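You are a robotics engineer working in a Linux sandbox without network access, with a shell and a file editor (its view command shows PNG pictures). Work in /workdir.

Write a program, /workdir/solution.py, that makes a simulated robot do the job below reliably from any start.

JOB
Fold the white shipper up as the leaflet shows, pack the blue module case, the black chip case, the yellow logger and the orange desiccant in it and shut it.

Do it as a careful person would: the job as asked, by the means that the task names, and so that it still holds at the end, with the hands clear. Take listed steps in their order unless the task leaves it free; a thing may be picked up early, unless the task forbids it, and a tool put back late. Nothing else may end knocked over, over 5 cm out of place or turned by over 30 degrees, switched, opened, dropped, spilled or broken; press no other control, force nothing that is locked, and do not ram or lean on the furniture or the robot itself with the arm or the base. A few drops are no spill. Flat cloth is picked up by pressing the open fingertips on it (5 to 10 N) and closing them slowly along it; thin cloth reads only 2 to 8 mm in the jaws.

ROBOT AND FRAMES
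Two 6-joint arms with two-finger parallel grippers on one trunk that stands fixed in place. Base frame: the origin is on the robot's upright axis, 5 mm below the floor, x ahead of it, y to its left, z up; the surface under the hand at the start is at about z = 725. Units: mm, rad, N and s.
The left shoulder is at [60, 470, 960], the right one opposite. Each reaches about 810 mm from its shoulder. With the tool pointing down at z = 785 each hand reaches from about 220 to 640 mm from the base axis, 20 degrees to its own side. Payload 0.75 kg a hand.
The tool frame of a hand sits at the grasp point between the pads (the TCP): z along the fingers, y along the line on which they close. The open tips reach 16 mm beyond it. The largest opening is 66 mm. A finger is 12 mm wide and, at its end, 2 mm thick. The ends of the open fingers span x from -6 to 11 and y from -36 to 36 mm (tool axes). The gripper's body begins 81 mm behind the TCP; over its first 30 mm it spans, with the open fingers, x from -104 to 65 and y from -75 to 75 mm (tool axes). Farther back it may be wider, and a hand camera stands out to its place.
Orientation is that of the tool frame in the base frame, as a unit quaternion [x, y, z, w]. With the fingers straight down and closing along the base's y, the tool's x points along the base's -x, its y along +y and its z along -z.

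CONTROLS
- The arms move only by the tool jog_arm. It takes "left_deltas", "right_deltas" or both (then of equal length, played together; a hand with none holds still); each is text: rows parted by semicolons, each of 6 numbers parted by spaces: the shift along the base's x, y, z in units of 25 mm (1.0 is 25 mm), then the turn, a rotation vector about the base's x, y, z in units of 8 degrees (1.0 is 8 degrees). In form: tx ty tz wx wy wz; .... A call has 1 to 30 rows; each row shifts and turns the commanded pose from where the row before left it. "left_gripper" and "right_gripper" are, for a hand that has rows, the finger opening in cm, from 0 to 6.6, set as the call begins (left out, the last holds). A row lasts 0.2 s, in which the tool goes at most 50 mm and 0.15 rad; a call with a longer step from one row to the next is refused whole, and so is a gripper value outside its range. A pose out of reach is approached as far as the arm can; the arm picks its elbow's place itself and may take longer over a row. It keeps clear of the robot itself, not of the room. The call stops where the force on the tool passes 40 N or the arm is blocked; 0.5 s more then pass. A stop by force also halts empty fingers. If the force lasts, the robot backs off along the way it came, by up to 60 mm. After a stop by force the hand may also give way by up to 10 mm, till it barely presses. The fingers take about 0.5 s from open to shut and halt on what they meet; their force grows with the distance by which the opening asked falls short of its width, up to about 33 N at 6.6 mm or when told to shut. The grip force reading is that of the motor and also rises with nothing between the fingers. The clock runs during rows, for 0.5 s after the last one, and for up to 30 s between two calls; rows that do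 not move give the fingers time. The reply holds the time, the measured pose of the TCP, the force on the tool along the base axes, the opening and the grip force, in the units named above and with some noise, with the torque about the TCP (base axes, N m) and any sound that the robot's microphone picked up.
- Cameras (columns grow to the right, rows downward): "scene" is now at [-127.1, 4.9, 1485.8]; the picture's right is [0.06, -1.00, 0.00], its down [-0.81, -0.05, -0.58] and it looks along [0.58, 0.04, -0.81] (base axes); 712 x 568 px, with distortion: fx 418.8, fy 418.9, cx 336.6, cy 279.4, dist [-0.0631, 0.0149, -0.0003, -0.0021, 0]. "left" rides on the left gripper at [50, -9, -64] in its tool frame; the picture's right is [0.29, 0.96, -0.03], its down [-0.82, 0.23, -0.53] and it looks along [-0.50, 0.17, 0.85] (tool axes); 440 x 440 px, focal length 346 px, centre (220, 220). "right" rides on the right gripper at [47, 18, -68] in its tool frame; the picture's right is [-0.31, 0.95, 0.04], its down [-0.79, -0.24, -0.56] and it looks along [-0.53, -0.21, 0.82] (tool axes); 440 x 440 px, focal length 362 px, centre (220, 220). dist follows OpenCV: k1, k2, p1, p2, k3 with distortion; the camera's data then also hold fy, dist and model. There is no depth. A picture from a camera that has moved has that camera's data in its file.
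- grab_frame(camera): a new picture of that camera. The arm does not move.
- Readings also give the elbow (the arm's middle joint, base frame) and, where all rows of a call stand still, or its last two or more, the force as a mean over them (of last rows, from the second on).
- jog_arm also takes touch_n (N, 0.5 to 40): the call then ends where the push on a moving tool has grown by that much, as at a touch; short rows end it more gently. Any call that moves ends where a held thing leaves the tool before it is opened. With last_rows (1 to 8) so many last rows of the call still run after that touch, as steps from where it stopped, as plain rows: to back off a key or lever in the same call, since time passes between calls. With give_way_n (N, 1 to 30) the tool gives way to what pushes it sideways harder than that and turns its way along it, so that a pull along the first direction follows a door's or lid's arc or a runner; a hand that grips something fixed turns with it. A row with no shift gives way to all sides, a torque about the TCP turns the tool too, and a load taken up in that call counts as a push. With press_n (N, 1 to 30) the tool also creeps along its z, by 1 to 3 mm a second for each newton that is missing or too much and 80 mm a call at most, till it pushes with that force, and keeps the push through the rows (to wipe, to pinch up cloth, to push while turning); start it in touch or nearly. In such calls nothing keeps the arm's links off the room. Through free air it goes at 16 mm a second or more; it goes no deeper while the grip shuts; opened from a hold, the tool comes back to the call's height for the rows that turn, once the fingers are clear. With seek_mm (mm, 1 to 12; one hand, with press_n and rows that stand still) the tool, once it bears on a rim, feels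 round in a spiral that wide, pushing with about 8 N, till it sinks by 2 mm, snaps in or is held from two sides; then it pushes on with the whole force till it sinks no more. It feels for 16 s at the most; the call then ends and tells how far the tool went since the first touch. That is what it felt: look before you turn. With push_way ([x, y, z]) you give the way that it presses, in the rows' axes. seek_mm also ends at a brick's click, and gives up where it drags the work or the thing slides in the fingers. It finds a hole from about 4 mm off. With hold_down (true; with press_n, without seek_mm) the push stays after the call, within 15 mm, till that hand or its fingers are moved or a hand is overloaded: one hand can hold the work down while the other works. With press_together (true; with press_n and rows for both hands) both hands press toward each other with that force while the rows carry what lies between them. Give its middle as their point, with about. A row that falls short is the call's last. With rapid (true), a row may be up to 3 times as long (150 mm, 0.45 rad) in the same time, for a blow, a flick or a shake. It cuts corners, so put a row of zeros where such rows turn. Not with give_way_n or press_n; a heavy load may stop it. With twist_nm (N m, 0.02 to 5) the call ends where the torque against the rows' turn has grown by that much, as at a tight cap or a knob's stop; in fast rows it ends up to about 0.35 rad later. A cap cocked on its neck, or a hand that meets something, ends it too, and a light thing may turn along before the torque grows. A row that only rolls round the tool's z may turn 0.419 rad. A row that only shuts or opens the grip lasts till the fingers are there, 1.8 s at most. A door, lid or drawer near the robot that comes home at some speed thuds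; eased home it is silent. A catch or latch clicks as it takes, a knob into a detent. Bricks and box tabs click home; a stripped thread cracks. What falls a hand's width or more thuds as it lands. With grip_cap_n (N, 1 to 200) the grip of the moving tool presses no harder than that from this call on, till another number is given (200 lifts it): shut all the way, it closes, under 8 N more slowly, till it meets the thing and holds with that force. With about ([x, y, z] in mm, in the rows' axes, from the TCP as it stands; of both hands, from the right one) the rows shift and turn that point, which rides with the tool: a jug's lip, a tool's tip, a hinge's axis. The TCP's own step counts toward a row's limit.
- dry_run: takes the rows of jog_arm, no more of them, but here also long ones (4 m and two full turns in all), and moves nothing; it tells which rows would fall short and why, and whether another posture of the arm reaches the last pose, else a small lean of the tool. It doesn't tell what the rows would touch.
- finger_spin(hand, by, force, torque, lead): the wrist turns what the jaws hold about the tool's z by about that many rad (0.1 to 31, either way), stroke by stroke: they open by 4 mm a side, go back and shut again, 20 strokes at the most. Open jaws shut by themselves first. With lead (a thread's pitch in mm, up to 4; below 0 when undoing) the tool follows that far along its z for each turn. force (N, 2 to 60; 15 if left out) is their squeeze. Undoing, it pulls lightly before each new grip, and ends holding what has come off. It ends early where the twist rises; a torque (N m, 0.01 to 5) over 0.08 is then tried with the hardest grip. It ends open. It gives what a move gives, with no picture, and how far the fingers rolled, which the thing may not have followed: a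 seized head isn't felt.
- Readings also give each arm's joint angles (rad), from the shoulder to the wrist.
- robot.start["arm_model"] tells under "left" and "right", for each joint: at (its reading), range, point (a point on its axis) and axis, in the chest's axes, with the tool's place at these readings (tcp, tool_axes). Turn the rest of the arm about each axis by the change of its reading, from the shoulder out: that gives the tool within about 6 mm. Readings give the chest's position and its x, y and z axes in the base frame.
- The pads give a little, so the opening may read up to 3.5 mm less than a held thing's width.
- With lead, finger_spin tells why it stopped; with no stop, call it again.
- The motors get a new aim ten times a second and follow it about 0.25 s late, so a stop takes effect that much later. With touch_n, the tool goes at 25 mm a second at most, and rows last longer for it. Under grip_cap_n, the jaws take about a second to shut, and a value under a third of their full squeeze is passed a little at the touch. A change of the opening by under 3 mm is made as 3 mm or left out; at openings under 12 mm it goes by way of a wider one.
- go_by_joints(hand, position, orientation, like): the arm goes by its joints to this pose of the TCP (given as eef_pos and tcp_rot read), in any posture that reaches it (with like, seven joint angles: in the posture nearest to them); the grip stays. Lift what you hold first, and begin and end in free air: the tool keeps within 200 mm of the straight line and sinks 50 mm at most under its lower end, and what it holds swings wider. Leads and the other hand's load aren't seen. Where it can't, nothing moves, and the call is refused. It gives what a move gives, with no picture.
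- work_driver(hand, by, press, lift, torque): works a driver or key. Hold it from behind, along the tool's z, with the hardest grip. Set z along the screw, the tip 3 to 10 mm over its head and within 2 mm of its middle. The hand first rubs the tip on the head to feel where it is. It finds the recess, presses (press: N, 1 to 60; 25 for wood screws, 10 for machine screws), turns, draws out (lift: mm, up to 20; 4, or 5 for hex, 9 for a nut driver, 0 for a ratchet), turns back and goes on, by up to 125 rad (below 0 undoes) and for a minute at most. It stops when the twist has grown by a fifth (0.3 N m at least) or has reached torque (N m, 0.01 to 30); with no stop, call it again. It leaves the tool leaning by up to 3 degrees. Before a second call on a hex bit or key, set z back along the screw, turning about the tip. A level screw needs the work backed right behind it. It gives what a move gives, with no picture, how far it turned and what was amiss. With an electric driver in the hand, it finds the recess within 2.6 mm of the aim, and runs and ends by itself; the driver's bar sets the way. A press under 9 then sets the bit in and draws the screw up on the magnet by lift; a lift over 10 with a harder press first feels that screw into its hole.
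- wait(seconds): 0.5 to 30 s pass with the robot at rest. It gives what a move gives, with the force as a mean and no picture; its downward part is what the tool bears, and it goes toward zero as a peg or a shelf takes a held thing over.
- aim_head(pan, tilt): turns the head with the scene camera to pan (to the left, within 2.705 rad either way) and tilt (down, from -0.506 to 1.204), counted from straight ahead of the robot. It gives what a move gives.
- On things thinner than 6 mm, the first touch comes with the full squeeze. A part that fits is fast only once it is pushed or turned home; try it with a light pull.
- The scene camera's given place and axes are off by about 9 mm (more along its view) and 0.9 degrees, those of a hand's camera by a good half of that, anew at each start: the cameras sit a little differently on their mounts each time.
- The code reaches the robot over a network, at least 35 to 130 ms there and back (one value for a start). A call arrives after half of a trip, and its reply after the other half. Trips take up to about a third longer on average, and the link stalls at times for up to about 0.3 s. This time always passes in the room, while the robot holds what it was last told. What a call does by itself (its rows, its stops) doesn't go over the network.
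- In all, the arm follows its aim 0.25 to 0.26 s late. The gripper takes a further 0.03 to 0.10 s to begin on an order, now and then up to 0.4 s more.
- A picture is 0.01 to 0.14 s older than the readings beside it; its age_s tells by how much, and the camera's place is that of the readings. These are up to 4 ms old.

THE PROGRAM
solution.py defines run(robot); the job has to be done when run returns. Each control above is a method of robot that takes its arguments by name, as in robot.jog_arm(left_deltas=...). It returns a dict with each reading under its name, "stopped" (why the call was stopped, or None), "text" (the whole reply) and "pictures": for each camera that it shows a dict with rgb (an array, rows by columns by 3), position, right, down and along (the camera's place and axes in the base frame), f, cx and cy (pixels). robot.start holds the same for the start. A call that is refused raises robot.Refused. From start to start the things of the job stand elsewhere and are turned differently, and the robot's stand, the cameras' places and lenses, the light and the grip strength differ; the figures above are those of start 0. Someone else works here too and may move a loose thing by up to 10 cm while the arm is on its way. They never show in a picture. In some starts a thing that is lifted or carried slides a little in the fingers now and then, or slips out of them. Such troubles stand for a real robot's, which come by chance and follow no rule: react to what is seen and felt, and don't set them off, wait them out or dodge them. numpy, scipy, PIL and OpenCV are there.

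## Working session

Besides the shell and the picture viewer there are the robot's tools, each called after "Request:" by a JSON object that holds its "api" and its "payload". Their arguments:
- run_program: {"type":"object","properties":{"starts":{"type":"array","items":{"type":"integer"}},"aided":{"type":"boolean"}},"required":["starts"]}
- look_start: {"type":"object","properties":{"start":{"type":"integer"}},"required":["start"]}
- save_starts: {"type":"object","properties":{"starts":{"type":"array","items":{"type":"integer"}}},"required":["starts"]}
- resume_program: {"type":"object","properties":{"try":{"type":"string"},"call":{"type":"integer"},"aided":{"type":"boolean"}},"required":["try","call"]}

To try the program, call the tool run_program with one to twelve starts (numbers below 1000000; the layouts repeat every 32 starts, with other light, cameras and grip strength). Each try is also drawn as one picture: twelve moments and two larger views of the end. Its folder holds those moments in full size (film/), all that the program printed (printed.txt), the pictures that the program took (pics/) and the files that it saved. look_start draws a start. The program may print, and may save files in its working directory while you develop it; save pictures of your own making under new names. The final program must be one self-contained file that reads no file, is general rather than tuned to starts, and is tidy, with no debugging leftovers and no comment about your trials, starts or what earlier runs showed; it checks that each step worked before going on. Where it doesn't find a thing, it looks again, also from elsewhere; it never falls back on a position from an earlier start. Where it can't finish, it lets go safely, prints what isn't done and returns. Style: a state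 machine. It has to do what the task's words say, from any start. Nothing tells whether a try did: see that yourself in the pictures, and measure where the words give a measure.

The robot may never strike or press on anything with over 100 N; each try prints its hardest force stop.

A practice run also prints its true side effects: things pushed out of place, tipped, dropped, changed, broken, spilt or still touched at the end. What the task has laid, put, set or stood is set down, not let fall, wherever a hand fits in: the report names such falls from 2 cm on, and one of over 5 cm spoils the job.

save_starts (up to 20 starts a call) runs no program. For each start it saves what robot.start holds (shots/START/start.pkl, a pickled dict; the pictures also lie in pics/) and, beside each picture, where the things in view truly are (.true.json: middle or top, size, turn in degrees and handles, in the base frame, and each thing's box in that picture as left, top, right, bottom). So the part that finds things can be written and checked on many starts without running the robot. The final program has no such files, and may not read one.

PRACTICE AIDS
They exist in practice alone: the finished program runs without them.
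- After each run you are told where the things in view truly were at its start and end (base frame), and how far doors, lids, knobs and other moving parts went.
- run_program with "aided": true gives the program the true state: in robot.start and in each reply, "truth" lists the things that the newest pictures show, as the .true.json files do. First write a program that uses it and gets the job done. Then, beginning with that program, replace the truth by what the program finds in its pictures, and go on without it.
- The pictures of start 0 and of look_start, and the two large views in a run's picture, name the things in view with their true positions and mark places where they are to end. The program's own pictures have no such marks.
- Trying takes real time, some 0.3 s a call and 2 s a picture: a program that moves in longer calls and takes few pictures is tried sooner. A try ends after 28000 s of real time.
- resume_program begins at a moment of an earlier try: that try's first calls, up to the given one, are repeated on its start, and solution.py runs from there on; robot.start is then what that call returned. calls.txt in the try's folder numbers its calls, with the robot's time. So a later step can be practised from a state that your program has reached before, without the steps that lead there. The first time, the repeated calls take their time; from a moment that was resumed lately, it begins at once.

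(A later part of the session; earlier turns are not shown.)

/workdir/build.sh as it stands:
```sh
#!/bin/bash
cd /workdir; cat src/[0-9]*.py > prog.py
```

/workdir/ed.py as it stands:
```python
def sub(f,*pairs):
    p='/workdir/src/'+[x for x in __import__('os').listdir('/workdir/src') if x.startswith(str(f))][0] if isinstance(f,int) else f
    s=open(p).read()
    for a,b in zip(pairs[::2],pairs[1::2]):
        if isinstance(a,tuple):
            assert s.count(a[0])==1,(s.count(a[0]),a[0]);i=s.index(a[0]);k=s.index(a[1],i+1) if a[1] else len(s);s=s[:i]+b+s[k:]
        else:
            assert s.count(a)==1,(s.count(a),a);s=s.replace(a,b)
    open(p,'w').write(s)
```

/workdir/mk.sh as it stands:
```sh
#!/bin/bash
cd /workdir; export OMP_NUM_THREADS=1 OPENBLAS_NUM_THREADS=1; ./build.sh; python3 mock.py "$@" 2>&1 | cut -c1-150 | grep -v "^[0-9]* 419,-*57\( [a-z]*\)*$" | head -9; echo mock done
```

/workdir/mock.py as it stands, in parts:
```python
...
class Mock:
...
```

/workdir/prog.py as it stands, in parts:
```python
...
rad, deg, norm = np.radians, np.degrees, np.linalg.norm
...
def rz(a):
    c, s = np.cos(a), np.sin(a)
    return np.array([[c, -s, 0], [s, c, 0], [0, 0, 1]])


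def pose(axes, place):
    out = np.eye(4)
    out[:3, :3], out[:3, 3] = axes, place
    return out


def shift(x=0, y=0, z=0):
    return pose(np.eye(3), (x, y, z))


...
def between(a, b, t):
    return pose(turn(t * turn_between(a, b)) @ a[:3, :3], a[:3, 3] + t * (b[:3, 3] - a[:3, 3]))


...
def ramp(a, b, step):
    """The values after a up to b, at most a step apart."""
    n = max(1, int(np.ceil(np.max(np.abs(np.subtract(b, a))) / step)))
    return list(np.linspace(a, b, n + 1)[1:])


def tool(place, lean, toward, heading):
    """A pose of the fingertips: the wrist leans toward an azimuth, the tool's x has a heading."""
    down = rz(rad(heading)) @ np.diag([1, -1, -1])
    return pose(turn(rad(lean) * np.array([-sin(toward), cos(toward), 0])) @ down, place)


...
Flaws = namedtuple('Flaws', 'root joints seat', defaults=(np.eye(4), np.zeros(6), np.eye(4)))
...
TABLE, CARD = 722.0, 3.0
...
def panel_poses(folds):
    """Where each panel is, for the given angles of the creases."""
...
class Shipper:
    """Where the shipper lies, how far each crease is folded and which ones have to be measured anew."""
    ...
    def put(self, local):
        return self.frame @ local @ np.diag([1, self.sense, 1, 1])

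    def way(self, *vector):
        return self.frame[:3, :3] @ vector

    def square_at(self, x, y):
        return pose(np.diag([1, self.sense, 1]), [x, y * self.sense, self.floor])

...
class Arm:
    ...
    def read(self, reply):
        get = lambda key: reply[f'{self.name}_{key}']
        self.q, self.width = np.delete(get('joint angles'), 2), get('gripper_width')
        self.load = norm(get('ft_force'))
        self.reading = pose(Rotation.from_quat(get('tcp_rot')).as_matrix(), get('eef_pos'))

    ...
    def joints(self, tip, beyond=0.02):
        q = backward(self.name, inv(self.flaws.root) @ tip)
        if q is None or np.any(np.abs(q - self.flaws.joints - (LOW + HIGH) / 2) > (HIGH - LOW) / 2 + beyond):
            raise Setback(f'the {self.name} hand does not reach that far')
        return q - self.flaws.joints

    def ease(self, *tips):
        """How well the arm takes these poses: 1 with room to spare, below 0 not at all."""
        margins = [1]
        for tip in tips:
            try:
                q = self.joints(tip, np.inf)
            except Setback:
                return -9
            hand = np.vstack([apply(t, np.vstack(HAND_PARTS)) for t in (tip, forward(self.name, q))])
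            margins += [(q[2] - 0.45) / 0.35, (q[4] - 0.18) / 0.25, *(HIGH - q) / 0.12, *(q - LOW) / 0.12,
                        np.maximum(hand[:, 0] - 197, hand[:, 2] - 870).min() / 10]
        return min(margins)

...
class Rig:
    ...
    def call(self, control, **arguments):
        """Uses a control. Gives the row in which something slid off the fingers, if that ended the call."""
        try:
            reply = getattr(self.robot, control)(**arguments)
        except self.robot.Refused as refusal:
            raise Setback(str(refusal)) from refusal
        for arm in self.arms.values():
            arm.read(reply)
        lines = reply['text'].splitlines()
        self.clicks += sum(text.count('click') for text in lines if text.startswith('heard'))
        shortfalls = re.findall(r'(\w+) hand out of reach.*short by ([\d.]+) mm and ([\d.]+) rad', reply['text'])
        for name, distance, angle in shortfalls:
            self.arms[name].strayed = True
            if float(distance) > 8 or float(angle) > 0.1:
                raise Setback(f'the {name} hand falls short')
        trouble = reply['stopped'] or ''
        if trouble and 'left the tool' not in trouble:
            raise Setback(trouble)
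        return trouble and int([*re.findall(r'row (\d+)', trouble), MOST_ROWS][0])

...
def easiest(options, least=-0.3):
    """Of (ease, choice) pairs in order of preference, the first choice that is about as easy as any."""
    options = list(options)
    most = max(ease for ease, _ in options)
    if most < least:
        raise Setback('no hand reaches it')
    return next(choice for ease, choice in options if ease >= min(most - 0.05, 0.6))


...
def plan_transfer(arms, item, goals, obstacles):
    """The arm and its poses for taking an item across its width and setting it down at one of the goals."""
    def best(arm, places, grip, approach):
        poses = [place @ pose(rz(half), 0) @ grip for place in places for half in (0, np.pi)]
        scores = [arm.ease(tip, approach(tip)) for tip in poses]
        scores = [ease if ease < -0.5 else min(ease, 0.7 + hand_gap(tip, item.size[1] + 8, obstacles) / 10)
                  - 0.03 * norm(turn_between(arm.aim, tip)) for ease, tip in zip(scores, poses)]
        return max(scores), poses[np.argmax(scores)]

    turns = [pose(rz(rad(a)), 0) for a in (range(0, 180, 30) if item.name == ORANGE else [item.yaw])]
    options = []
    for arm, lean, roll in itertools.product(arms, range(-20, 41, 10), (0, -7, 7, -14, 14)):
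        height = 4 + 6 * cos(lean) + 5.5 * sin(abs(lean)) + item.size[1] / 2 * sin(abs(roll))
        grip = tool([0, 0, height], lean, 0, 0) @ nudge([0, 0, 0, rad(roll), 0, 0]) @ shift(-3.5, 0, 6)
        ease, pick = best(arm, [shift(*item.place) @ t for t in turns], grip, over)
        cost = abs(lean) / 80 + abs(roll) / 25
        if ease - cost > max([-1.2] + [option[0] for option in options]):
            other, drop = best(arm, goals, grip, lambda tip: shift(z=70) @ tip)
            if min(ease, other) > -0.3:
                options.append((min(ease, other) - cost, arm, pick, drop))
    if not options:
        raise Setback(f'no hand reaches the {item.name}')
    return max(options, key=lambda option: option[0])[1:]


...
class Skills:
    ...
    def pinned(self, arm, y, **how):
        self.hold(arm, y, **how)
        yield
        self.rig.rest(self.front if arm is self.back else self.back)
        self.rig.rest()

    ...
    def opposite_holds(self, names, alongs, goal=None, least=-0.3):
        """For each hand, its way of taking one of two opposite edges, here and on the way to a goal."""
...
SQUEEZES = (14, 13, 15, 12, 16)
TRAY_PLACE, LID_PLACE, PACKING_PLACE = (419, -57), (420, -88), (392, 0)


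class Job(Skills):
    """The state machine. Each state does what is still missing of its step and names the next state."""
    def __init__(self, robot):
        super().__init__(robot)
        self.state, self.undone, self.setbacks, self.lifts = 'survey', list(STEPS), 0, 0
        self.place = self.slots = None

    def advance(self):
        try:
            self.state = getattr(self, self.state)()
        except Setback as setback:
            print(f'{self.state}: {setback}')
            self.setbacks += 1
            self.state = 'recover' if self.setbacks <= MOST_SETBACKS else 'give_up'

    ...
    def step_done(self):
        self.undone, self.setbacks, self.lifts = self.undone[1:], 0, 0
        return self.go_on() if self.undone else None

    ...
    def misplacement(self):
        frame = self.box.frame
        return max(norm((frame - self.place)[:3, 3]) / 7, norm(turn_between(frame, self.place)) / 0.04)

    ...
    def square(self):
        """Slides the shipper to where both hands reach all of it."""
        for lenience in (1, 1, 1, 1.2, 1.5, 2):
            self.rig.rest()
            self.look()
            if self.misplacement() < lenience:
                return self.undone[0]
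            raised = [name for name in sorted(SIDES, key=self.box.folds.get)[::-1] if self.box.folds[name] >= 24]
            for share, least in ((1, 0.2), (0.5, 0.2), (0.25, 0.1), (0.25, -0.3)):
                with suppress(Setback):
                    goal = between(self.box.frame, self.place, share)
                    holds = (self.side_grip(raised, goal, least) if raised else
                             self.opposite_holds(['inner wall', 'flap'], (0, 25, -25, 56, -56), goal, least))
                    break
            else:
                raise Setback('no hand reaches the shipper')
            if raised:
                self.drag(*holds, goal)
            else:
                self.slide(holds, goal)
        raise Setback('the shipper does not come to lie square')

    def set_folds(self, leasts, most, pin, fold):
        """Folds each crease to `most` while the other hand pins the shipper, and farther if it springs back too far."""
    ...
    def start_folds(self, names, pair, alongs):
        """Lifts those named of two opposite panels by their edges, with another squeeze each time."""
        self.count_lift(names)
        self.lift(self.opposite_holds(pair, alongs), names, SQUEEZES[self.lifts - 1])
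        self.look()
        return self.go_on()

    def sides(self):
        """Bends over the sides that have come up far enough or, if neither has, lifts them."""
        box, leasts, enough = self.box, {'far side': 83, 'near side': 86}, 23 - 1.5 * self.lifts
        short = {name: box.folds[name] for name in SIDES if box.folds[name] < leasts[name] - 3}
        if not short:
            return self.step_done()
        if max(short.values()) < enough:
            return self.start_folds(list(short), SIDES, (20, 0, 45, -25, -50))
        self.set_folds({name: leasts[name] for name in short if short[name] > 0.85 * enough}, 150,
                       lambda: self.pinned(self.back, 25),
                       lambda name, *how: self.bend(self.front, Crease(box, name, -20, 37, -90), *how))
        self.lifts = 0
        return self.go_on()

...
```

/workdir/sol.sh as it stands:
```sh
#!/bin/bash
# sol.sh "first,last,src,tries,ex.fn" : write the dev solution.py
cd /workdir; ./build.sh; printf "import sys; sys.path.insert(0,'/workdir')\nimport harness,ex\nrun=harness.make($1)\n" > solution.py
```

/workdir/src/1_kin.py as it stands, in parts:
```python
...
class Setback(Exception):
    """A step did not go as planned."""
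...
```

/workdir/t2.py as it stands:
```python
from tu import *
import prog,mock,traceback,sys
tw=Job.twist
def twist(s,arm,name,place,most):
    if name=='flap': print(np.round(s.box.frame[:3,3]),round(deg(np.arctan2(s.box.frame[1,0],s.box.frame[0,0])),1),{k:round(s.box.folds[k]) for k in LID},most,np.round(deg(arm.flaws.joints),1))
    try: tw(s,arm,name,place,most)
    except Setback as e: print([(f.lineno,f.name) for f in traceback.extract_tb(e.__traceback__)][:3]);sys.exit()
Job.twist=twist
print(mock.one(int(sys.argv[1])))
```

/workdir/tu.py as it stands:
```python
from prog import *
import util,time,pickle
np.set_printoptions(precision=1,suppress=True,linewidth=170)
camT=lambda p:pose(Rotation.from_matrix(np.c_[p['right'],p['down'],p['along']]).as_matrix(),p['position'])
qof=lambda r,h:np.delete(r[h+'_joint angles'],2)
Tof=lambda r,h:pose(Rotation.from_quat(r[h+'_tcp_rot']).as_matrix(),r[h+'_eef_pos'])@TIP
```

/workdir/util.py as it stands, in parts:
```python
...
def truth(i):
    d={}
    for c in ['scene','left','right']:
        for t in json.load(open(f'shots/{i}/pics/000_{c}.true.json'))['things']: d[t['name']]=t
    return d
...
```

```bash
cd /workdir && export OMP_NUM_THREADS=1 OPENBLAS_NUM_THREADS=1; python3 - <<'E'
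from ed import sub
sub(6,"""        def at(angle, gap=0):
            folds = {**box.folds, name: angle}
            folds['back wall'] = min(folds['back wall'], 138 - folds['lid'] - folds['flap'])
            return box.put(panel_poses(folds)[name] @ tool([*place, CARD / 2], 90, 90, 180) @ shift(z=-gap))

""","""        def slewed(slew, angle, gap=0):
            folds = {**box.folds, name: angle}
            folds['back wall'] = min(folds['back wall'], 138 - folds['lid'] - folds['flap'])
            grip = tool([*place, CARD / 2], 90, 90 + slew, 180 + slew)
            return box.put(panel_poses(folds)[name] @ grip @ shift(z=-gap))

        ways = [partial(slewed, slew) for slew in (0, 8, -8, 16, -16)]
        at = easiest((arm.ease(way(start, 65), way(start), way(most), way(rest, 65)), way) for way in ways)
""")
E
head -20 src/1_kin.py
cat > t1.py <<'E'
from tu import *
import prog,mock
from multiprocessing import Pool
def one(i):
    rng=np.random.default_rng(i);out=[]
    t=util.truth(i);w=t['white shipper']
    for k in range(6):
        m=mock.Mock(i);j=Job(m)
        for a in j.rig.arms.values(): a.flaws=Flaws(joints=rad(rng.normal(0,[1,.4,.3,3,1.2,1.8])))
        B=pose(rz(rad(w['yaw'])),[*w['centre'][:2],rng.uniform(712,732)]);B=B@np.diag([np.sign(B[0,0]),1,1,1])
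        j.box=Shipper(B);j.back,j.front=list(j.rig.arms.values())[::int(j.box.sense)]
        best=[]
        def ez(o,least=-.3):
            o=list(o);best.append(max(e for e,_ in o));return max(o,key=lambda x:x[0])[1]
        prog.easiest=ez
        j.opposite_holds(['inner wall','flap'],(0,25,-25,56,-56),between(B,j.box.square_at(*TRAY_PLACE),.25),-9);out.append(best[-1])
    return i,np.round(B[:2,3]),round(w['yaw']),np.round(sorted(out),1)
with Pool(2) as p:
    for o in p.imap(one,range(32)):
        if o[3][0]<.8: print(*o)
E
sed -i 's/^from contextlib import \(.*\)$/from contextlib import \1\nfrom functools import partial/' src/1_kin.py; ./build.sh; time python3 t1.py
```

```text
"""Folds the white shipper, packs four things into it and shuts it.

Lengths are in mm. Angles of folds and of the hand's lean are in degrees, joint angles in rad.
"""
import itertools
import re
from collections import Counter, namedtuple
from contextlib import contextmanager, suppress
from copy import copy

import cv2
import numpy as np
from scipy.ndimage import map_coordinates, maximum_filter1d
from scipy.optimize import brentq, least_squares
from scipy.spatial.transform import Rotation

rad, deg, norm = np.radians, np.degrees, np.linalg.norm


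class Setback(Exception):
3 [371. -73.] 35 [0.4 0.7 1.  1.  1.  1. ]
29 [366. -42.] 36 [-0.9 -0.   0.1  0.1  0.1  0.1]
real	0m7.265s
user	0m13.328s
sys	0m0.289s
```

```bash
cd /workdir && export OMP_NUM_THREADS=1 OPENBLAS_NUM_THREADS=1; sed -n 20,24p src/1_kin.py; python3 - <<'E'
from ed import sub
import re
s=open('/workdir/src/1_kin.py').read()
i=s.index('class Setback');k=s.index('\n\n\n',i)
s=s[:k]+'\n\n\nclass OutOfReach(Setback):\n    """A hand cannot take a pose."""'+s[k:]
open('/workdir/src/1_kin.py','w').write(s)
sub(4,"raise Setback(f'the {self.name} hand does not reach that far')","raise OutOfReach(f'the {self.name} hand does not reach that far')",
 "raise Setback(f'the {name} hand falls short')","raise OutOfReach(f'the {name} hand falls short')",
 """            except Setback:
                return -9""","""            except OutOfReach:
                return -9""")
sub(5,"raise Setback('no hand reaches it')","raise OutOfReach('no hand reaches it')","raise Setback(f'no hand reaches the {item.name}')","raise OutOfReach(f'no hand reaches the {item.name}')")
sub(7,"""(392, 0)
""","""(392, 0)
PLACE_CHANGES = (12, 0), (-12, -12), (-12, 12), (12, 12), (0, -12)
""","""        self.place = self.slots = None
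""","""        self.place, self.changes, self.slots = None, itertools.cycle(PLACE_CHANGES), None
""","""            self.setbacks += 1
""","""            if isinstance(setback, OutOfReach) and self.box and self.misplacement() < 1:
                self.place = shift(*next(self.changes)) @ self.place
            self.setbacks += 1
""","(0.25, 0.1), (0.25, -0.3))","(0.25, 0.1), (0.25, -1.5))",
("        box, leasts, enough = self.box, {'far side': 83","                       lambda: self.pinned(self.back, 25),\n                       lambda name, *how"),
"""        box, leasts = self.box, {'far side': 83, 'near side': 86}
        enough = {'far side': 23 - 6 * self.lifts, 'near side': 23 - 1.5 * self.lifts}
        short = [name for name in SIDES if box.folds[name] < leasts[name] - 3]
        if not short:
            return self.step_done()
        if all(box.folds[name] < max(enough[name], 11) for name in short):
            return self.start_folds(short, SIDES, (20, 0, 45, -25, -50))
        self.set_folds({name: leasts[name] for name in short if box.folds[name] > 0.85 * max(enough[name], 11)}, 150,
""")
E
grep -n "^def shift" -A3 src/1_kin.py; ./oo.py 122 | cut -c1-170 | head -70
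```

```text
class Setback(Exception):
    """A step did not go as planned."""


67:def shift(x=0, y=0, z=0):
68-    return pose(np.eye(3), (x, y, z))
69-
70-
== 122_start100 |73squar |89sides |105side |121side |156side |156ears |204fron !217slid |223fron !237slid |242fron Traceback (most recent call last):   File "/workdir/har
== 122_start102 |61squar |77sides |93sides |109side |145side |145ears |193fron |211squa |222fron |238fron Traceback (most recent call last):   File "/workdir/harness.py",
== 122_start103 |61squar |77sides 
   SETBACK 77 no hand reaches it [sides, 1652, start_folds, 1641, opposite_holds, 1257] |95squar |97sides 
   SETBACK 97 no hand reaches it [sides, 1652, start_folds, 1641, opposite_holds, 1257] |115squa |117side 
   SETBACK 117 no hand reaches it [sides, 1652, start_folds, 1641, opposite_holds, 1257] |135squa |137side 
   SETBACK 137 no hand reaches it [sides, 1652, start_folds, 1641, opposite_holds, 1257]
== 122_start105 |61squar L77:[6.2 0.8] |77sides L80:[6.6 1.2] |93sides |137side |155squa |193side L196:fs=19/34,[6.1 0.8] L209:[6.4 0.2] L211:[6.4 0.2] |211squa L213:[6.3
   SETBACK 359 far side will not come up [sides, 1652, start_folds, 1640, count_lift, 1636] |377squa L390:[6.2 1. ] L399:[6.3 1. ] |415side L418:[6.3 0.9] |433squa L437:[
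   SETBACK 601 far side will not come up [sides, 1652, start_folds, 1640, count_lift, 1636] |619squa |621side |639squa L643:fs=8/66,[6.1 0.2] L661:[6.1 0.1] |677side L680
   SETBACK 821 far side will not come up [sides, 1652, start_folds, 1640, count_lift, 1636] |839squa |877side L880:[6.1 0.4] L893:[ 6.3 -0.1] L895:[ 6.3 -0.1] |895squa L8
   SETBACK 1077 far side will not come up [sides, 1652, start_folds, 1640, count_lift, 1636]
== 122_start108 |73squar |103side |119side |142side |158side |181side |181ears |229fron |245fron Traceback (most recent call last):   File "/workdir/harness.py", line 73,
== 122_start109 |99squar |115side |131side |166side |166ears |214fron |230fron Traceback (most recent call last):   File "/workdir/harness.py", line 73, in run     j.adva
== 122_start110 |86squar |116side |132side |148side |205side |205ears |253fron |271squa |282fron Traceback (most recent call last):   File "/workdir/harness.py", line 73,
== 122_start99 
   SETBACK 58 the pictures of the blank do not agree [survey, 1548] 
   SETBACK 131 the pictures of the blank do not agree [survey, 1548] 
   SETBACK 204 the pictures of the blank do not agree [survey, 1548] 
   SETBACK 277 the pictures of the blank do not agree [survey, 1548]
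```

```bash
cd /workdir && export OMP_NUM_THREADS=1 OPENBLAS_NUM_THREADS=1; python3 - <<'E'
from ed import sub
sub(7,"{'far side': 23 - 6 * self.lifts,","{'far side': max(23 - 5 * self.lifts, 13),","box.folds[name] < max(enough[name], 11)","box.folds[name] < enough[name]","0.85 * max(enough[name], 11)","0.85 * enough[name]")
E
./mk.sh 32 36 41 61 10; ./sol.sh "None,None,4"; cat solution.py
```

```text
32 419,-57 [flap: the left hand does not reach tha['twist_up', 'twist']]
41 419,-57 q3:0.35@[1510,1845]
61 419,-57 bla body:-10@[1510,1629]
mock done
import sys; sys.path.insert(0,'/workdir')
import harness,ex
run=harness.make(None,None,4)
```

```bash
cd /workdir && export OMP_NUM_THREADS=1 OPENBLAS_NUM_THREADS=1; python3 - <<'E'
from ed import sub
sub(6,"        at = easiest((arm.ease(way(start, 65), way(start), way(most), way(rest, 65)), way) for way in ways)","        at = easiest((arm.ease(way(start, 65), way(rest, 65), *map(way, ramp(start, most, 14))), way) for way in ways)")
E
./mk.sh 32 36 41 96 103; python3 t2.py 32; sed -n 1364,1386p prog.py
```

```text
mock done
[430. -92. 715.] -1.9 {'back wall': 35, 'lid': 2, 'flap': 22} 122 [ 0.8 -0.   0.2 -2.  -2.2  3. ]
32 419,-57
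        box, start, rest = self.box, self.box.folds[name], most - 62

        def slewed(slew, angle, gap=0):
            folds = {**box.folds, name: angle}
            folds['back wall'] = min(folds['back wall'], 138 - folds['lid'] - folds['flap'])
            grip = tool([*place, CARD / 2], 90, 90 + slew, 180 + slew)
            return box.put(panel_poses(folds)[name] @ grip @ shift(z=-gap))

        ways = [partial(slewed, slew) for slew in (0, 8, -8, 16, -16)]
        at = easiest((arm.ease(way(start, 65), way(rest, 65), *map(way, ramp(start, most, 14))), way) for way in ways)
        arm.travel(at(start, 65), grip=46)
        arm.land(at(start))
        arm.stay(2, grip=0)
        box.expect({name: rest}, margin=30)
        box.doubt(LID, margin=30)
        arm.play([at(angle) for angle in ramp(start, most, 7)])
        self.rig.wait(DWELL)
        arm.play([at(angle) for angle in ramp(most, rest, 7)])
        arm.stay(grip=30)
        arm.go(at(rest, 65), step=12)

    def swing_ear(self, arm, name, most, lean):
        """Pushes an ear round its upright crease, low down, with the outer fingertip."""
```

Request:
{"api": "run_program", "payload": {"starts": [99,100,102,103,105,108,109,110], "aided": true}}

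```text
start 99: the program ran to its end; ended at 1479 s after 617 calls; force stops 0; side effects: none; picture: runs/123_start99/film.png
truly, at the start (base frame, mm): white shipper middle [371.0, -73.0, 730.0], turned 35.0 degrees; blue module case middle [330.0, -387.0, 736.0], turned -78.0 degrees; white shipper inside top [370.0, -72.0, 731.0], turned 35.0 degrees; black chip case middle [306.0, 377.0, 737.0], turned -78.0 degrees; yellow logger middle [416.0, 246.0, 738.0], turned 72.0 degrees; orange desiccant middle [553.0, -306.0, 738.0], turned -19.0 degrees; white shipper left front ear middle [332.0, -238.0, 730.0], turned to -0.0 degrees (shut 90.0, open 0.0); white shipper right back ear middle [411.0, 90.0, 730.0], turned to 0.0 degrees (shut 90.0, open 0.0); white shipper right lid wing middle [340.0, 174.0, 730.0], turned to 0.0 degrees (shut 90.0, open 0.0); white shipper front wall middle [435.0, -165.0, 730.0], turned to -0.0 degrees (shut 90.0, open 0.0); white shipper back wall middle [308.0, 18.0, 730.0], turned to -0.0 degrees (shut 90.0, open 0.0); white shipper wall top middle [451.0, -187.0, 730.0], turned to -0.0 degrees (shut 90.0, open 0.0); white shipper lid middle [247.0, 105.0, 730.0], turned to -0.0 degrees (shut 90.0, open 0.0); white shipper inner wall middle [466.0, -210.0, 730.0], turned to -0.0 degrees (shut 90.0, open 0.0); white shipper left side middle [268.0, -145.0, 730.0], turned to 0.0 degrees (shut 90.0, open 0.0); white shipper right side middle [475.0, -1.0, 730.0], turned to 0.0 degrees (shut 90.0, open 0.0)
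truly, at the end (base frame, mm): yellow logger middle [351.0, 29.0, 741.0], turned -1.0 degrees
truly, parts that move: white shipper left front ear turns from 90 (shut) to 0 (open) degrees: -0 at the start, -28.6 to 130.9 on the way, 89.6 at the end; white shipper right back ear turns from 90 (shut) to 0 (open) degrees: 0 at the start, -19.1 to 150.7 on the way, 89.4 at the end; white shipper right lid wing turns from 90 (shut) to 0 (open) degrees: 0 at the start, -0.1 to 154 on the way, 91.7 at the end; white shipper front wall turns from 90 (shut) to 0 (open) degrees: -0 at the start, -0.1 to 93.3 on the way, 89.4 at the end; white shipper back wall turns from 90 (shut) to 0 (open) degrees: -0 at the start, -0.1 to 90.5 on the way, 87.5 at the end; white shipper wall top turns from 90 (shut) to 0 (open) degrees: -0 at the start, -0.3 to 90.9 on the way, 90.7 at the end; white shipper lid turns from 90 (shut) to 0 (open) degrees: -0 at the start, -11.9 to 94.3 on the way, 93.8 at the end; white shipper inner wall turns from 90 (shut) to 0 (open) degrees: -0 at the start, -0 to 114.1 on the way, 88.5 at the end

start 100: the program ran to its end; ended at 1067 s after 488 calls; force stops 0; side effects: none; picture: runs/123_start100/film.png
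truly, at the start (base frame, mm): white shipper middle [457.0, -125.0, 727.0], turned 35.0 degrees; blue module case middle [607.0, -408.0, 733.0], turned 83.0 degrees; white shipper inside top [456.0, -124.0, 728.0], turned 35.0 degrees; black chip case middle [488.0, 293.0, 734.0], turned -96.0 degrees; yellow logger middle [392.0, 414.0, 734.0], turned -62.0 degrees; orange desiccant middle [303.0, -411.0, 735.0], turned 161.0 degrees; white shipper left front ear middle [419.0, -290.0, 727.0], turned to -0.0 degrees (shut 90.0, open 0.0); white shipper left side middle [354.0, -198.0, 727.0], turned to 0.0 degrees (shut 90.0, open 0.0); white shipper lid middle [331.0, 52.0, 727.0], turned to 0.0 degrees (shut 90.0, open 0.0); white shipper lid flap middle [273.0, 135.0, 727.0], turned to 0.0 degrees (shut 90.0, open 0.0); white shipper right lid wing middle [424.0, 122.0, 727.0], turned to 0.0 degrees (shut 90.0, open 0.0); white shipper front wall middle [521.0, -216.0, 727.0], turned to -0.0 degrees (shut 90.0, open 0.0); white shipper wall top middle [537.0, -239.0, 727.0], turned to -0.0 degrees (shut 90.0, open 0.0); white shipper back wall middle [393.0, -34.0, 727.0], turned to -0.0 degrees (shut 90.0, open 0.0); white shipper left back ear middle [290.0, -107.0, 727.0], turned to 0.0 degrees (shut 90.0, open 0.0); white shipper inner wall middle [553.0, -261.0, 727.0], turned to -0.0 degrees (shut 90.0, open 0.0)
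truly, at the end (base frame, mm): white shipper middle [425.0, -84.0, 727.0], turned 2.0 degrees; blue module case middle [607.0, -408.0, 733.0], turned 83.0 degrees; white shipper inside top [425.0, -83.0, 728.0], turned 2.0 degrees; black chip case middle [509.0, 431.0, 734.0], turned -150.0 degrees; yellow logger middle [392.0, 414.0, 734.0], turned -62.0 degrees; orange desiccant middle [303.0, -411.0, 735.0], turned 161.0 degrees; white shipper lid flap middle [416.0, 185.0, 849.0], turned to 30.5 degrees (shut 90.0, open 0.0); white shipper wall top middle [427.0, -168.0, 776.0], turned to 91.3 degrees (shut 90.0, open 0.0); white shipper front wall middle [427.0, -171.0, 751.0], turned to 89.4 degrees (shut 90.0, open 0.0)
truly, parts that move: white shipper left front ear turns from 90 (shut) to 0 (open) degrees: -0 at the start, -33 to 134 on the way, 89.6 at the end; white shipper left side turns from 90 (shut) to 0 (open) degrees: 0 at the start, 0 to 147.9 on the way, 89.5 at the end; white shipper lid turns from 90 (shut) to 0 (open) degrees: 0 at the start, 0 to 98.7 on the way, 37.8 at the end; white shipper lid flap turns from 90 (shut) to 0 (open) degrees: 0 at the start, 0 to 59.2 on the way, 30.5 at the end; white shipper right lid wing turns from 90 (shut) to 0 (open) degrees: 0 at the start, 0 to 0.6 on the way, 0.5 at the end; white shipper front wall turns from 90 (shut) to 0 (open) degrees: -0 at the start, -0.4 to 92.7 on the way, 89.4 at the end; white shipper wall top turns from 90 (shut) to 0 (open) degrees: -0 at the start, -0.6 to 91.4 on the way, 91.3 at the end; white shipper back wall turns from 90 (shut) to 0 (open) degrees: -0 at the start, -0 to 1.5 on the way, 1.2 at the end

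start 102: the program ran to its end; ended at 1055 s after 460 calls; force stops 0; side effects: none; picture: runs/123_start102/film.png
truly, at the start (base frame, mm): white shipper middle [429.0, -38.0, 723.0], turned -7.0 degrees; blue module case middle [392.0, -317.0, 730.0], turned -166.0 degrees; white shipper inside top [429.0, -36.0, 724.0], turned -7.0 degrees; black chip case middle [481.0, -437.0, 731.0], turned -106.0 degrees; yellow logger middle [481.0, 470.0, 730.0], turned 26.0 degrees; orange desiccant middle [434.0, 357.0, 730.0], turned 120.0 degrees; white shipper back wall middle [442.0, 73.0, 723.0], turned to -0.0 degrees (shut 90.0, open 0.0); white shipper lid middle [455.0, 178.0, 723.0], turned to 0.0 degrees (shut 90.0, open 0.0); white shipper left back ear middle [317.0, 87.0, 723.0], turned to 0.0 degrees (shut 90.0, open 0.0); white shipper left lid wing middle [340.0, 195.0, 723.0], turned to 0.0 degrees (shut 90.0, open 0.0); white shipper lid flap middle [467.0, 279.0, 723.0], turned to 0.0 degrees (shut 90.0, open 0.0); white shipper left side middle [304.0, -23.0, 723.0], turned to 0.0 degrees (shut 90.0, open 0.0); white shipper right lid wing middle [571.0, 167.0, 723.0], turned to 0.0 degrees (shut 90.0, open 0.0); white shipper right back ear middle [567.0, 57.0, 723.0], turned to 0.0 degrees (shut 90.0, open 0.0); white shipper right side middle [554.0, -53.0, 723.0], turned to 0.0 degrees (shut 90.0, open 0.0); white shipper left front ear middle [290.0, -134.0, 723.0], turned to -0.0 degrees (shut 90.0, open 0.0)
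truly, at the end (base frame, mm): white shipper middle [425.0, -95.0, 723.0], turned -3.0 degrees; blue module case middle [392.0, -317.0, 730.0], turned -166.0 degrees; white shipper inside top [425.0, -93.0, 724.0], turned -3.0 degrees; black chip case middle [481.0, -437.0, 731.0], turned -106.0 degrees; yellow logger middle [481.0, 470.0, 730.0], turned 26.0 degrees; orange desiccant middle [435.0, 356.0, 730.0], turned 121.0 degrees; white shipper lid flap middle [437.0, 181.0, 835.0], turned to 37.9 degrees (shut 90.0, open 0.0); white shipper wall top middle [421.0, -178.0, 772.0], turned to 91.5 degrees (shut 90.0, open 0.0); white shipper front wall middle [421.0, -181.0, 747.0], turned to 89.4 degrees (shut 90.0, open 0.0); white shipper inner wall middle [421.0, -174.0, 747.0], turned to 87.7 degrees (shut 90.0, open 0.0)
truly, parts that move: white shipper back wall turns from 90 (shut) to 0 (open) degrees: -0 at the start, -0.3 to 0.4 on the way, -0 at the end; white shipper lid turns from 90 (shut) to 0 (open) degrees: 0 at the start, 0 to 98.4 on the way, 34.7 at the end; white shipper left back ear turns from 90 (shut) to 0 (open) degrees: 0 at the start, -27.9 to 149.5 on the way, 88.5 at the end; white shipper left lid wing turns from 90 (shut) to 0 (open) degrees: 0 at the start, 0 to 0 on the way, 0 at the end; white shipper lid flap turns from 90 (shut) to 0 (open) degrees: 0 at the start, 0 to 67.2 on the way, 37.9 at the end; white shipper left side turns from 90 (shut) to 0 (open) degrees: 0 at the start, 0 to 146.8 on the way, 89.5 at the end; white shipper right lid wing turns from 90 (shut) to 0 (open) degrees: 0 at the start, 0 to 0.2 on the way, 0.2 at the end; white shipper right back ear turns from 90 (shut) to 0 (open) degrees: 0 at the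 start, -16.9 to 149.5 on the way, 88.6 at the end

start 103: the program ran to its end; ended at 1352 s after 567 calls; force stops 0; side effects: none; picture: runs/123_start103/film.png
truly, at the start (base frame, mm): white shipper middle [443.0, -56.0, 717.0], turned 11.0 degrees; blue module case middle [545.0, -388.0, 723.0], turned -109.0 degrees; white shipper inside top [443.0, -55.0, 718.0], turned 11.0 degrees; black chip case middle [335.0, 446.0, 724.0], turned 71.0 degrees; yellow logger middle [459.0, -474.0, 724.0], turned 98.0 degrees; orange desiccant middle [458.0, 402.0, 724.0], turned -28.0 degrees; white shipper left front ear middle [340.0, -190.0, 717.0], turned to -0.0 degrees (shut 90.0, open 0.0); white shipper wall top middle [469.0, -193.0, 717.0], turned to -0.0 degrees (shut 90.0, open 0.0); white shipper front wall middle [463.0, -166.0, 717.0], turned to -0.0 degrees (shut 90.0, open 0.0); white shipper inner wall middle [474.0, -220.0, 717.0], turned to -0.0 degrees (shut 90.0, open 0.0); white shipper left side middle [319.0, -80.0, 717.0], turned to 0.0 degrees (shut 90.0, open 0.0); white shipper left lid wing middle [288.0, 139.0, 717.0], turned to 0.0 degrees (shut 90.0, open 0.0); white shipper left back ear middle [299.0, 29.0, 717.0], turned to 0.0 degrees (shut 90.0, open 0.0); white shipper lid middle [403.0, 157.0, 717.0], turned to 0.0 degrees (shut 90.0, open 0.0); white shipper back wall middle [422.0, 53.0, 717.0], turned to -0.0 degrees (shut 90.0, open 0.0); white shipper right front ear middle [587.0, -144.0, 717.0], turned to -0.0 degrees (shut 90.0, open 0.0)
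truly, at the end (base frame, mm): black chip case middle [442.0, 30.0, 727.0], turned -179.0 degrees; yellow logger middle [348.0, 34.0, 727.0], turned -178.0 degrees
truly, parts that move: white shipper left front ear turns from 90 (shut) to 0 (open) degrees: -0 at the start, -27.9 to 132.6 on the way, 89.6 at the end; white shipper wall top turns from 90 (shut) to 0 (open) degrees: -0 at the start, -0.6 to 91.1 on the way, 90.9 at the end; white shipper front wall turns from 90 (shut) to 0 (open) degrees: -0 at the start, -0.2 to 93.2 on the way, 89.4 at the end; white shipper inner wall turns from 90 (shut) to 0 (open) degrees: -0 at the start, -0 to 111.2 on the way, 88.2 at the end; white shipper left side turns from 90 (shut) to 0 (open) degrees: 0 at the start, 0 to 146.8 on the way, 89.6 at the end; white shipper left lid wing turns from 90 (shut) to 0 (open) degrees: 0 at the start, 0 to 149.4 on the way, 89.1 at the end; white shipper left back ear turns from 90 (shut) to 0 (open) degrees: 0 at the start, -27.9 to 146.2 on the way, 89.4 at the end; white shipper lid turns from 90 (shut) to 0 (open) degrees: 0 at the start, -10.3 to 94.4 on the way, 94.2 at the end

start 105: the program ran to its end; ended at 1032 s after 470 calls; force stops 0; side effects: none; picture: runs/123_start105/film.png
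truly, at the start (base frame, mm): white shipper middle [411.0, -48.0, 721.0], turned 2.0 degrees; blue module case middle [406.0, 456.0, 728.0], turned 25.0 degrees; white shipper inside top [411.0, -47.0, 722.0], turned 2.0 degrees; black chip case middle [479.0, -404.0, 728.0], turned 137.0 degrees; yellow logger middle [465.0, 384.0, 728.0], turned 12.0 degrees; orange desiccant middle [338.0, -381.0, 728.0], turned 18.0 degrees; white shipper lid middle [403.0, 169.0, 721.0], turned to 0.0 degrees (shut 90.0, open 0.0); white shipper left lid wing middle [287.0, 168.0, 721.0], turned to 0.0 degrees (shut 90.0, open 0.0); white shipper lid flap middle [400.0, 270.0, 721.0], turned to 0.0 degrees (shut 90.0, open 0.0); white shipper back wall middle [407.0, 63.0, 721.0], turned to -0.0 degrees (shut 90.0, open 0.0); white shipper right lid wing middle [519.0, 176.0, 721.0], turned to 0.0 degrees (shut 90.0, open 0.0); white shipper wall top middle [416.0, -187.0, 721.0], turned to -0.0 degrees (shut 90.0, open 0.0); white shipper inner wall middle [417.0, -215.0, 721.0], turned to -0.0 degrees (shut 90.0, open 0.0); white shipper front wall middle [415.0, -159.0, 721.0], turned to -0.0 degrees (shut 90.0, open 0.0); white shipper left back ear middle [281.0, 58.0, 721.0], turned to 0.0 degrees (shut 90.0, open 0.0); white shipper left front ear middle [289.0, -165.0, 721.0], turned to -0.0 degrees (shut 90.0, open 0.0)
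truly, at the end (base frame, mm): white shipper middle [425.0, -90.0, 721.0], turned -2.0 degrees; blue module case middle [406.0, 456.0, 728.0], turned 25.0 degrees; white shipper inside top [425.0, -88.0, 722.0], turned -2.0 degrees; black chip case middle [479.0, -404.0, 728.0], turned 137.0 degrees; yellow logger middle [465.0, 384.0, 728.0], turned 12.0 degrees; orange desiccant middle [338.0, -381.0, 728.0], turned 18.0 degrees; white shipper lid flap middle [436.0, 185.0, 836.0], turned to 33.4 degrees (shut 90.0, open 0.0); white shipper wall top middle [421.0, -173.0, 770.0], turned to 89.9 degrees (shut 90.0, open 0.0); white shipper inner wall middle [422.0, -169.0, 746.0], turned to 89.3 degrees (shut 90.0, open 0.0)
truly, parts that move: white shipper lid turns from 90 (shut) to 0 (open) degrees: 0 at the start, 0 to 100.2 on the way, 36.1 at the end; white shipper left lid wing turns from 90 (shut) to 0 (open) degrees: 0 at the start, 0 to 0.3 on the way, 0.3 at the end; white shipper lid flap turns from 90 (shut) to 0 (open) degrees: 0 at the start, 0 to 60 on the way, 33.4 at the end; white shipper back wall turns from 90 (shut) to 0 (open) degrees: -0 at the start, -0.2 to 9.5 on the way, 0 at the end; white shipper right lid wing turns from 90 (shut) to 0 (open) degrees: 0 at the start, 0 to 0.4 on the way, 0.4 at the end; white shipper wall top turns from 90 (shut) to 0 (open) degrees: -0 at the start, -0.4 to 90.9 on the way, 89.9 at the end; white shipper inner wall turns from 90 (shut) to 0 (open) degrees: -0 at the start, -0 to 118 on the way, 89.3 at the end; white shipper front wall turns from 90 (shut) to 0 (open) degrees: -0 at the start, -0.3 to 92.6 on the way, 89.4 at the end

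start 108: the program ran to its end; ended at 1024 s after 474 calls; force stops 0; side effects: none; picture: runs/123_start108/film.png
truly, at the start (base frame, mm): white shipper middle [386.0, -87.0, 723.0], turned 19.0 degrees; blue module case middle [404.0, -423.0, 730.0], turned -102.0 degrees; white shipper inside top [385.0, -85.0, 724.0], turned 19.0 degrees; black chip case middle [314.0, -321.0, 730.0], turned 47.0 degrees; yellow logger middle [530.0, 392.0, 730.0], turned -131.0 degrees; orange desiccant middle [366.0, 418.0, 731.0], turned -43.0 degrees; white shipper lid middle [314.0, 118.0, 723.0], turned to 0.0 degrees (shut 90.0, open 0.0); white shipper back wall middle [349.0, 18.0, 723.0], turned to -0.0 degrees (shut 90.0, open 0.0); white shipper right lid wing middle [422.0, 159.0, 723.0], turned to 0.0 degrees (shut 90.0, open 0.0); white shipper right back ear middle [468.0, 59.0, 723.0], turned to 0.0 degrees (shut 90.0, open 0.0); white shipper left lid wing middle [204.0, 83.0, 723.0], turned to 0.0 degrees (shut 90.0, open 0.0); white shipper lid flap middle [280.0, 214.0, 723.0], turned to 0.0 degrees (shut 90.0, open 0.0); white shipper left back ear middle [231.0, -24.0, 723.0], turned to 0.0 degrees (shut 90.0, open 0.0); white shipper left front ear middle [304.0, -235.0, 723.0], turned to -0.0 degrees (shut 90.0, open 0.0); white shipper front wall middle [423.0, -192.0, 723.0], turned to -0.0 degrees (shut 90.0, open 0.0); white shipper wall top middle [432.0, -218.0, 723.0], turned to -0.0 degrees (shut 90.0, open 0.0)
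truly, at the end (base frame, mm): white shipper middle [427.0, -86.0, 723.0], turned 0.0 degrees; blue module case middle [404.0, -423.0, 730.0], turned -102.0 degrees; white shipper inside top [427.0, -85.0, 724.0], turned 0.0 degrees; black chip case middle [508.0, -432.0, 730.0], turned 30.0 degrees; yellow logger middle [530.0, 392.0, 730.0], turned -131.0 degrees; orange desiccant middle [366.0, 418.0, 731.0], turned -43.0 degrees; white shipper lid flap middle [425.0, 187.0, 842.0], turned to 27.9 degrees (shut 90.0, open 0.0); white shipper wall top middle [427.0, -170.0, 772.0], turned to 91.0 degrees (shut 90.0, open 0.0); white shipper front wall middle [427.0, -173.0, 748.0], turned to 89.4 degrees (shut 90.0, open 0.0)
truly, parts that move: white shipper lid turns from 90 (shut) to 0 (open) degrees: 0 at the start, -0.1 to 96.3 on the way, 34.9 at the end; white shipper back wall turns from 90 (shut) to 0 (open) degrees: -0 at the start, -0.1 to 3.1 on the way, 2.4 at the end; white shipper right lid wing turns from 90 (shut) to 0 (open) degrees: 0 at the start, 0 to 0.6 on the way, 0.6 at the end; white shipper right back ear turns from 90 (shut) to 0 (open) degrees: 0 at the start, -68.7 to 171.1 on the way, 101.6 at the end; white shipper left lid wing turns from 90 (shut) to 0 (open) degrees: 0 at the start, 0 to 0.4 on the way, 0.4 at the end; white shipper lid flap turns from 90 (shut) to 0 (open) degrees: 0 at the start, 0 to 51.8 on the way, 27.9 at the end; white shipper left back ear turns from 90 (shut) to 0 (open) degrees: 0 at the start, -27.9 to 147.1 on the way, 87.3 at the end; white shipper left front ear turns from 90 (shut) to 0 (open) degrees: -0 at the start, -27.9 to 133.2 on the way, 89.6 at the end

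start 109: the program ran to its end; ended at 1238 s after 549 calls; force stops 0; side effects: none; picture: runs/123_start109/film.png
truly, at the start (base frame, mm): white shipper middle [426.0, -8.0, 718.0], turned 14.0 degrees; blue module case middle [607.0, 329.0, 726.0], turned 115.0 degrees; white shipper inside top [426.0, -6.0, 720.0], turned 14.0 degrees; black chip case middle [533.0, -327.0, 725.0], turned 43.0 degrees; yellow logger middle [341.0, 376.0, 726.0], turned 55.0 degrees; orange desiccant middle [339.0, -272.0, 727.0], turned -123.0 degrees; white shipper back wall middle [400.0, 100.0, 718.0], turned to -0.0 degrees (shut 90.0, open 0.0); white shipper left back ear middle [277.0, 69.0, 718.0], turned to 0.0 degrees (shut 90.0, open 0.0); white shipper left front ear middle [331.0, -147.0, 718.0], turned to -0.0 degrees (shut 90.0, open 0.0); white shipper left lid wing middle [261.0, 178.0, 718.0], turned to 0.0 degrees (shut 90.0, open 0.0); white shipper lid middle [374.0, 203.0, 718.0], turned to 0.0 degrees (shut 90.0, open 0.0); white shipper left side middle [304.0, -38.0, 718.0], turned to 0.0 degrees (shut 90.0, open 0.0); white shipper front wall middle [453.0, -116.0, 718.0], turned to -0.0 degrees (shut 90.0, open 0.0); white shipper wall top middle [460.0, -143.0, 718.0], turned to -0.0 degrees (shut 90.0, open 0.0); white shipper inner wall middle [467.0, -169.0, 718.0], turned to -0.0 degrees (shut 90.0, open 0.0); white shipper lid flap middle [349.0, 302.0, 718.0], turned to 0.0 degrees (shut 90.0, open 0.0)
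truly, at the end (base frame, mm): white shipper middle [434.0, -86.0, 718.0], turned 0.0 degrees; blue module case middle [454.0, 434.0, 726.0], turned 150.0 degrees; white shipper inside top [434.0, -84.0, 720.0], turned 0.0 degrees; black chip case middle [533.0, -327.0, 725.0], turned 43.0 degrees; yellow logger middle [336.0, 494.0, 726.0], turned 30.0 degrees; orange desiccant middle [423.0, -431.0, 727.0], turned -123.0 degrees; white shipper lid flap middle [436.0, 192.0, 828.0], turned to 37.4 degrees (shut 90.0, open 0.0); white shipper wall top middle [433.0, -169.0, 767.0], turned to 91.2 degrees (shut 90.0, open 0.0); white shipper front wall middle [433.0, -172.0, 743.0], turned to 89.4 degrees (shut 90.0, open 0.0)
truly, parts that move: white shipper back wall turns from 90 (shut) to 0 (open) degrees: -0 at the start, -1 to 6.7 on the way, -0 at the end; white shipper left back ear turns from 90 (shut) to 0 (open) degrees: 0 at the start, -26.5 to 145.4 on the way, 90.4 at the end; white shipper left front ear turns from 90 (shut) to 0 (open) degrees: -0 at the start, -26.6 to 134.4 on the way, 89.6 at the end; white shipper left lid wing turns from 90 (shut) to 0 (open) degrees: 0 at the start, 0 to 0.2 on the way, 0.1 at the end; white shipper lid turns from 90 (shut) to 0 (open) degrees: 0 at the start, 0 to 101 on the way, 34 at the end; white shipper left side turns from 90 (shut) to 0 (open) degrees: 0 at the start, 0 to 145.8 on the way, 89.4 at the end; white shipper front wall turns from 90 (shut) to 0 (open) degrees: -0 at the start, -0.2 to 93.1 on the way, 89.4 at the end; white shipper wall top turns from 90 (shut) to 0 (open) degrees: -0 at the start, -0 to 91.2 on the way, 91.2 at the end

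start 110: the program ran to its end; ended at 1502 s after 603 calls; force stops 0; side effects: none; picture: runs/123_start110/film.png
truly, at the start (base frame, mm): white shipper middle [447.0, -83.0, 726.0], turned 26.0 degrees; blue module case middle [550.0, -419.0, 733.0], turned 175.0 degrees; white shipper inside top [446.0, -82.0, 727.0], turned 26.0 degrees; black chip case middle [404.0, -373.0, 733.0], turned -85.0 degrees; yellow logger middle [511.0, 321.0, 733.0], turned 140.0 degrees; orange desiccant middle [378.0, 335.0, 734.0], turned -44.0 degrees; white shipper lid middle [351.0, 111.0, 726.0], turned to -0.0 degrees (shut 90.0, open 0.0); white shipper left front ear middle [384.0, -240.0, 726.0], turned to -0.0 degrees (shut 90.0, open 0.0); white shipper front wall middle [497.0, -183.0, 726.0], turned to -0.0 degrees (shut 90.0, open 0.0); white shipper wall top middle [509.0, -208.0, 726.0], turned to -0.0 degrees (shut 90.0, open 0.0); white shipper back wall middle [398.0, 16.0, 726.0], turned to -0.0 degrees (shut 90.0, open 0.0); white shipper left lid wing middle [245.0, 62.0, 726.0], turned to 0.0 degrees (shut 90.0, open 0.0); white shipper left side middle [334.0, -140.0, 726.0], turned to 0.0 degrees (shut 90.0, open 0.0); white shipper inner wall middle [521.0, -233.0, 726.0], turned to -0.0 degrees (shut 90.0, open 0.0); white shipper lid flap middle [305.0, 202.0, 726.0], turned to 0.0 degrees (shut 90.0, open 0.0); white shipper right lid wing middle [453.0, 166.0, 726.0], turned to 0.0 degrees (shut 90.0, open 0.0)
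truly, at the end (base frame, mm): yellow logger middle [421.0, 29.0, 736.0], turned 0.0 degrees
truly, parts that move: white shipper lid turns from 90 (shut) to 0 (open) degrees: -0 at the start, -10.3 to 92.7 on the way, 92.7 at the end; white shipper left front ear turns from 90 (shut) to 0 (open) degrees: -0 at the start, -67.5 to 135.4 on the way, 89.6 at the end; white shipper front wall turns from 90 (shut) to 0 (open) degrees: -0 at the start, -0.2 to 93.5 on the way, 89.4 at the end; white shipper wall top turns from 90 (shut) to 0 (open) degrees: -0 at the start, -0.6 to 90.9 on the way, 90.8 at the end; white shipper back wall turns from 90 (shut) to 0 (open) degrees: -0 at the start, -0.1 to 90.5 on the way, 88.1 at the end; white shipper left lid wing turns from 90 (shut) to 0 (open) degrees: 0 at the start, 0 to 149.6 on the way, 89.2 at the end; white shipper left side turns from 90 (shut) to 0 (open) degrees: 0 at the start, 0 to 157.3 on the way, 89.5 at the end; white shipper inner wall turns from 90 (shut) to 0 (open) degrees: -0 at the start, -0 to 110.5 on the way, 88.4 at the end
```

```bash
cd /workdir && ./oo.py 123 | cut -c1-420
```

```text
== 123_start100 |74squar |90sides |106side |143side |143ears |191fron |207fron |223fron L238:wt=8/26 |238lock !255slid !265ckck |276squa |287back |303back 
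   SETBACK 341 the back wall does not come up [back_wall, 1823] |359squa |361back 
   SETBACK 380 the back wall does not come up [back_wall, 1823] |398squa |409back 
   SETBACK 428 the back wall does not come up [back_wall, 1823] |446squa |466back 
   SETBACK 485 the back wall does not come up [back_wall, 1823]
== 123_start102 |62squar |78sides |94sides |110side |145side |145ears |193fron |211squa |222fron L237:wt=9/29,iw=28/11 |237lock !254slid !264ckck |275squa |286back |302back 
   SETBACK 322 the back wall does not come up [back_wall, 1823] |340squa |351back 
   SETBACK 370 the back wall does not come up [back_wall, 1823] |388squa |390back 
   SETBACK 409 the back wall does not come up [back_wall, 1823] |427squa |438back 
   SETBACK 457 the back wall does not come up [back_wall, 1823]
== 123_start103 |62squar |78sides 
   SETBACK 78 no hand reaches it [sides, 1669, start_folds, 1657, opposite_holds, 1268] |96squar |112side |128side |144side |180side |180ears 
   SETBACK 210 the left hand does not reach that far [ears, 1683, back_ears, 1677, set_folds, 1646] |228squa |239ears |264fron |280fron |296fron L311:wt=7/27,iw=33/14 |311lock !328slid !340ckck |351squa |362back |378back |398wing |424wing |453flap |473flap |473squa |484pack |539shut |567None
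== 123_start105 |62squar |78sides |94sides |132side |132ears |180fron |196fron |212fron |227lock !244slid !256ckck |267squa |278back |294back 
   SETBACK 314 the back wall does not come up [back_wall, 1823] |332squa |352back 
   SETBACK 371 the back wall does not come up [back_wall, 1823] |389squa |400back 
   SETBACK 419 the back wall does not come up [back_wall, 1823] |437squa |448back 
   SETBACK 467 the back wall does not come up [back_wall, 1823]
== 123_start108 |74squar |90sides |106side |144side |144ears |192fron |208fron L223:wt=12/27,iw=31/16 |223lock !240slid !252ckck |263squa |274back |290back 
   SETBACK 328 the back wall does not come up [back_wall, 1823] |346squa |357back 
   SETBACK 376 the back wall does not come up [back_wall, 1823] |394squa |405back 
   SETBACK 424 the back wall does not come up [back_wall, 1823] |442squa |453back 
   SETBACK 471 the back wall does not come up [back_wall, 1823]
== 123_start109 |100squa |116side |132side |155side |173squa |184side |200side |222side |222ears |270fron |286fron L301:wt=5/30,iw=33/13 |301lock !318slid !327ckck |338squa |349back |365back 
   SETBACK 403 the back wall does not come up [back_wall, 1823] |421squa L434:0.72 |441back L443:0.66 L449:0.61 
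   SETBACK 460 the back wall does not come up [back_wall, 1823] |478squa |489back 
   SETBACK 508 the back wall does not come up [back_wall, 1823] |526squa |528back 
   SETBACK 546 the back wall does not come up [back_wall, 1823]
== 123_start110 |87squar |117side |133side |151squa |167side |223side |223ears |271fron |287fron |303fron |318lock !335slid !346ckck |357squa |368back |384back |422wing |450wing |480flap L500:f=83/61 |500flap |500squa |520pack |575shut |603None
== 123_start99 
   SETBACK 60 the pictures of the blank do not agree [survey, 1564] |171squa |187side |203side |238side |238ears |286fron |302fron |318fron |333lock !350slid !362ckck |373squa |384back |400back |438wing |466wing |495flap L515:f=86/61 |515flap |515squa |535pack |589shut |617None
```

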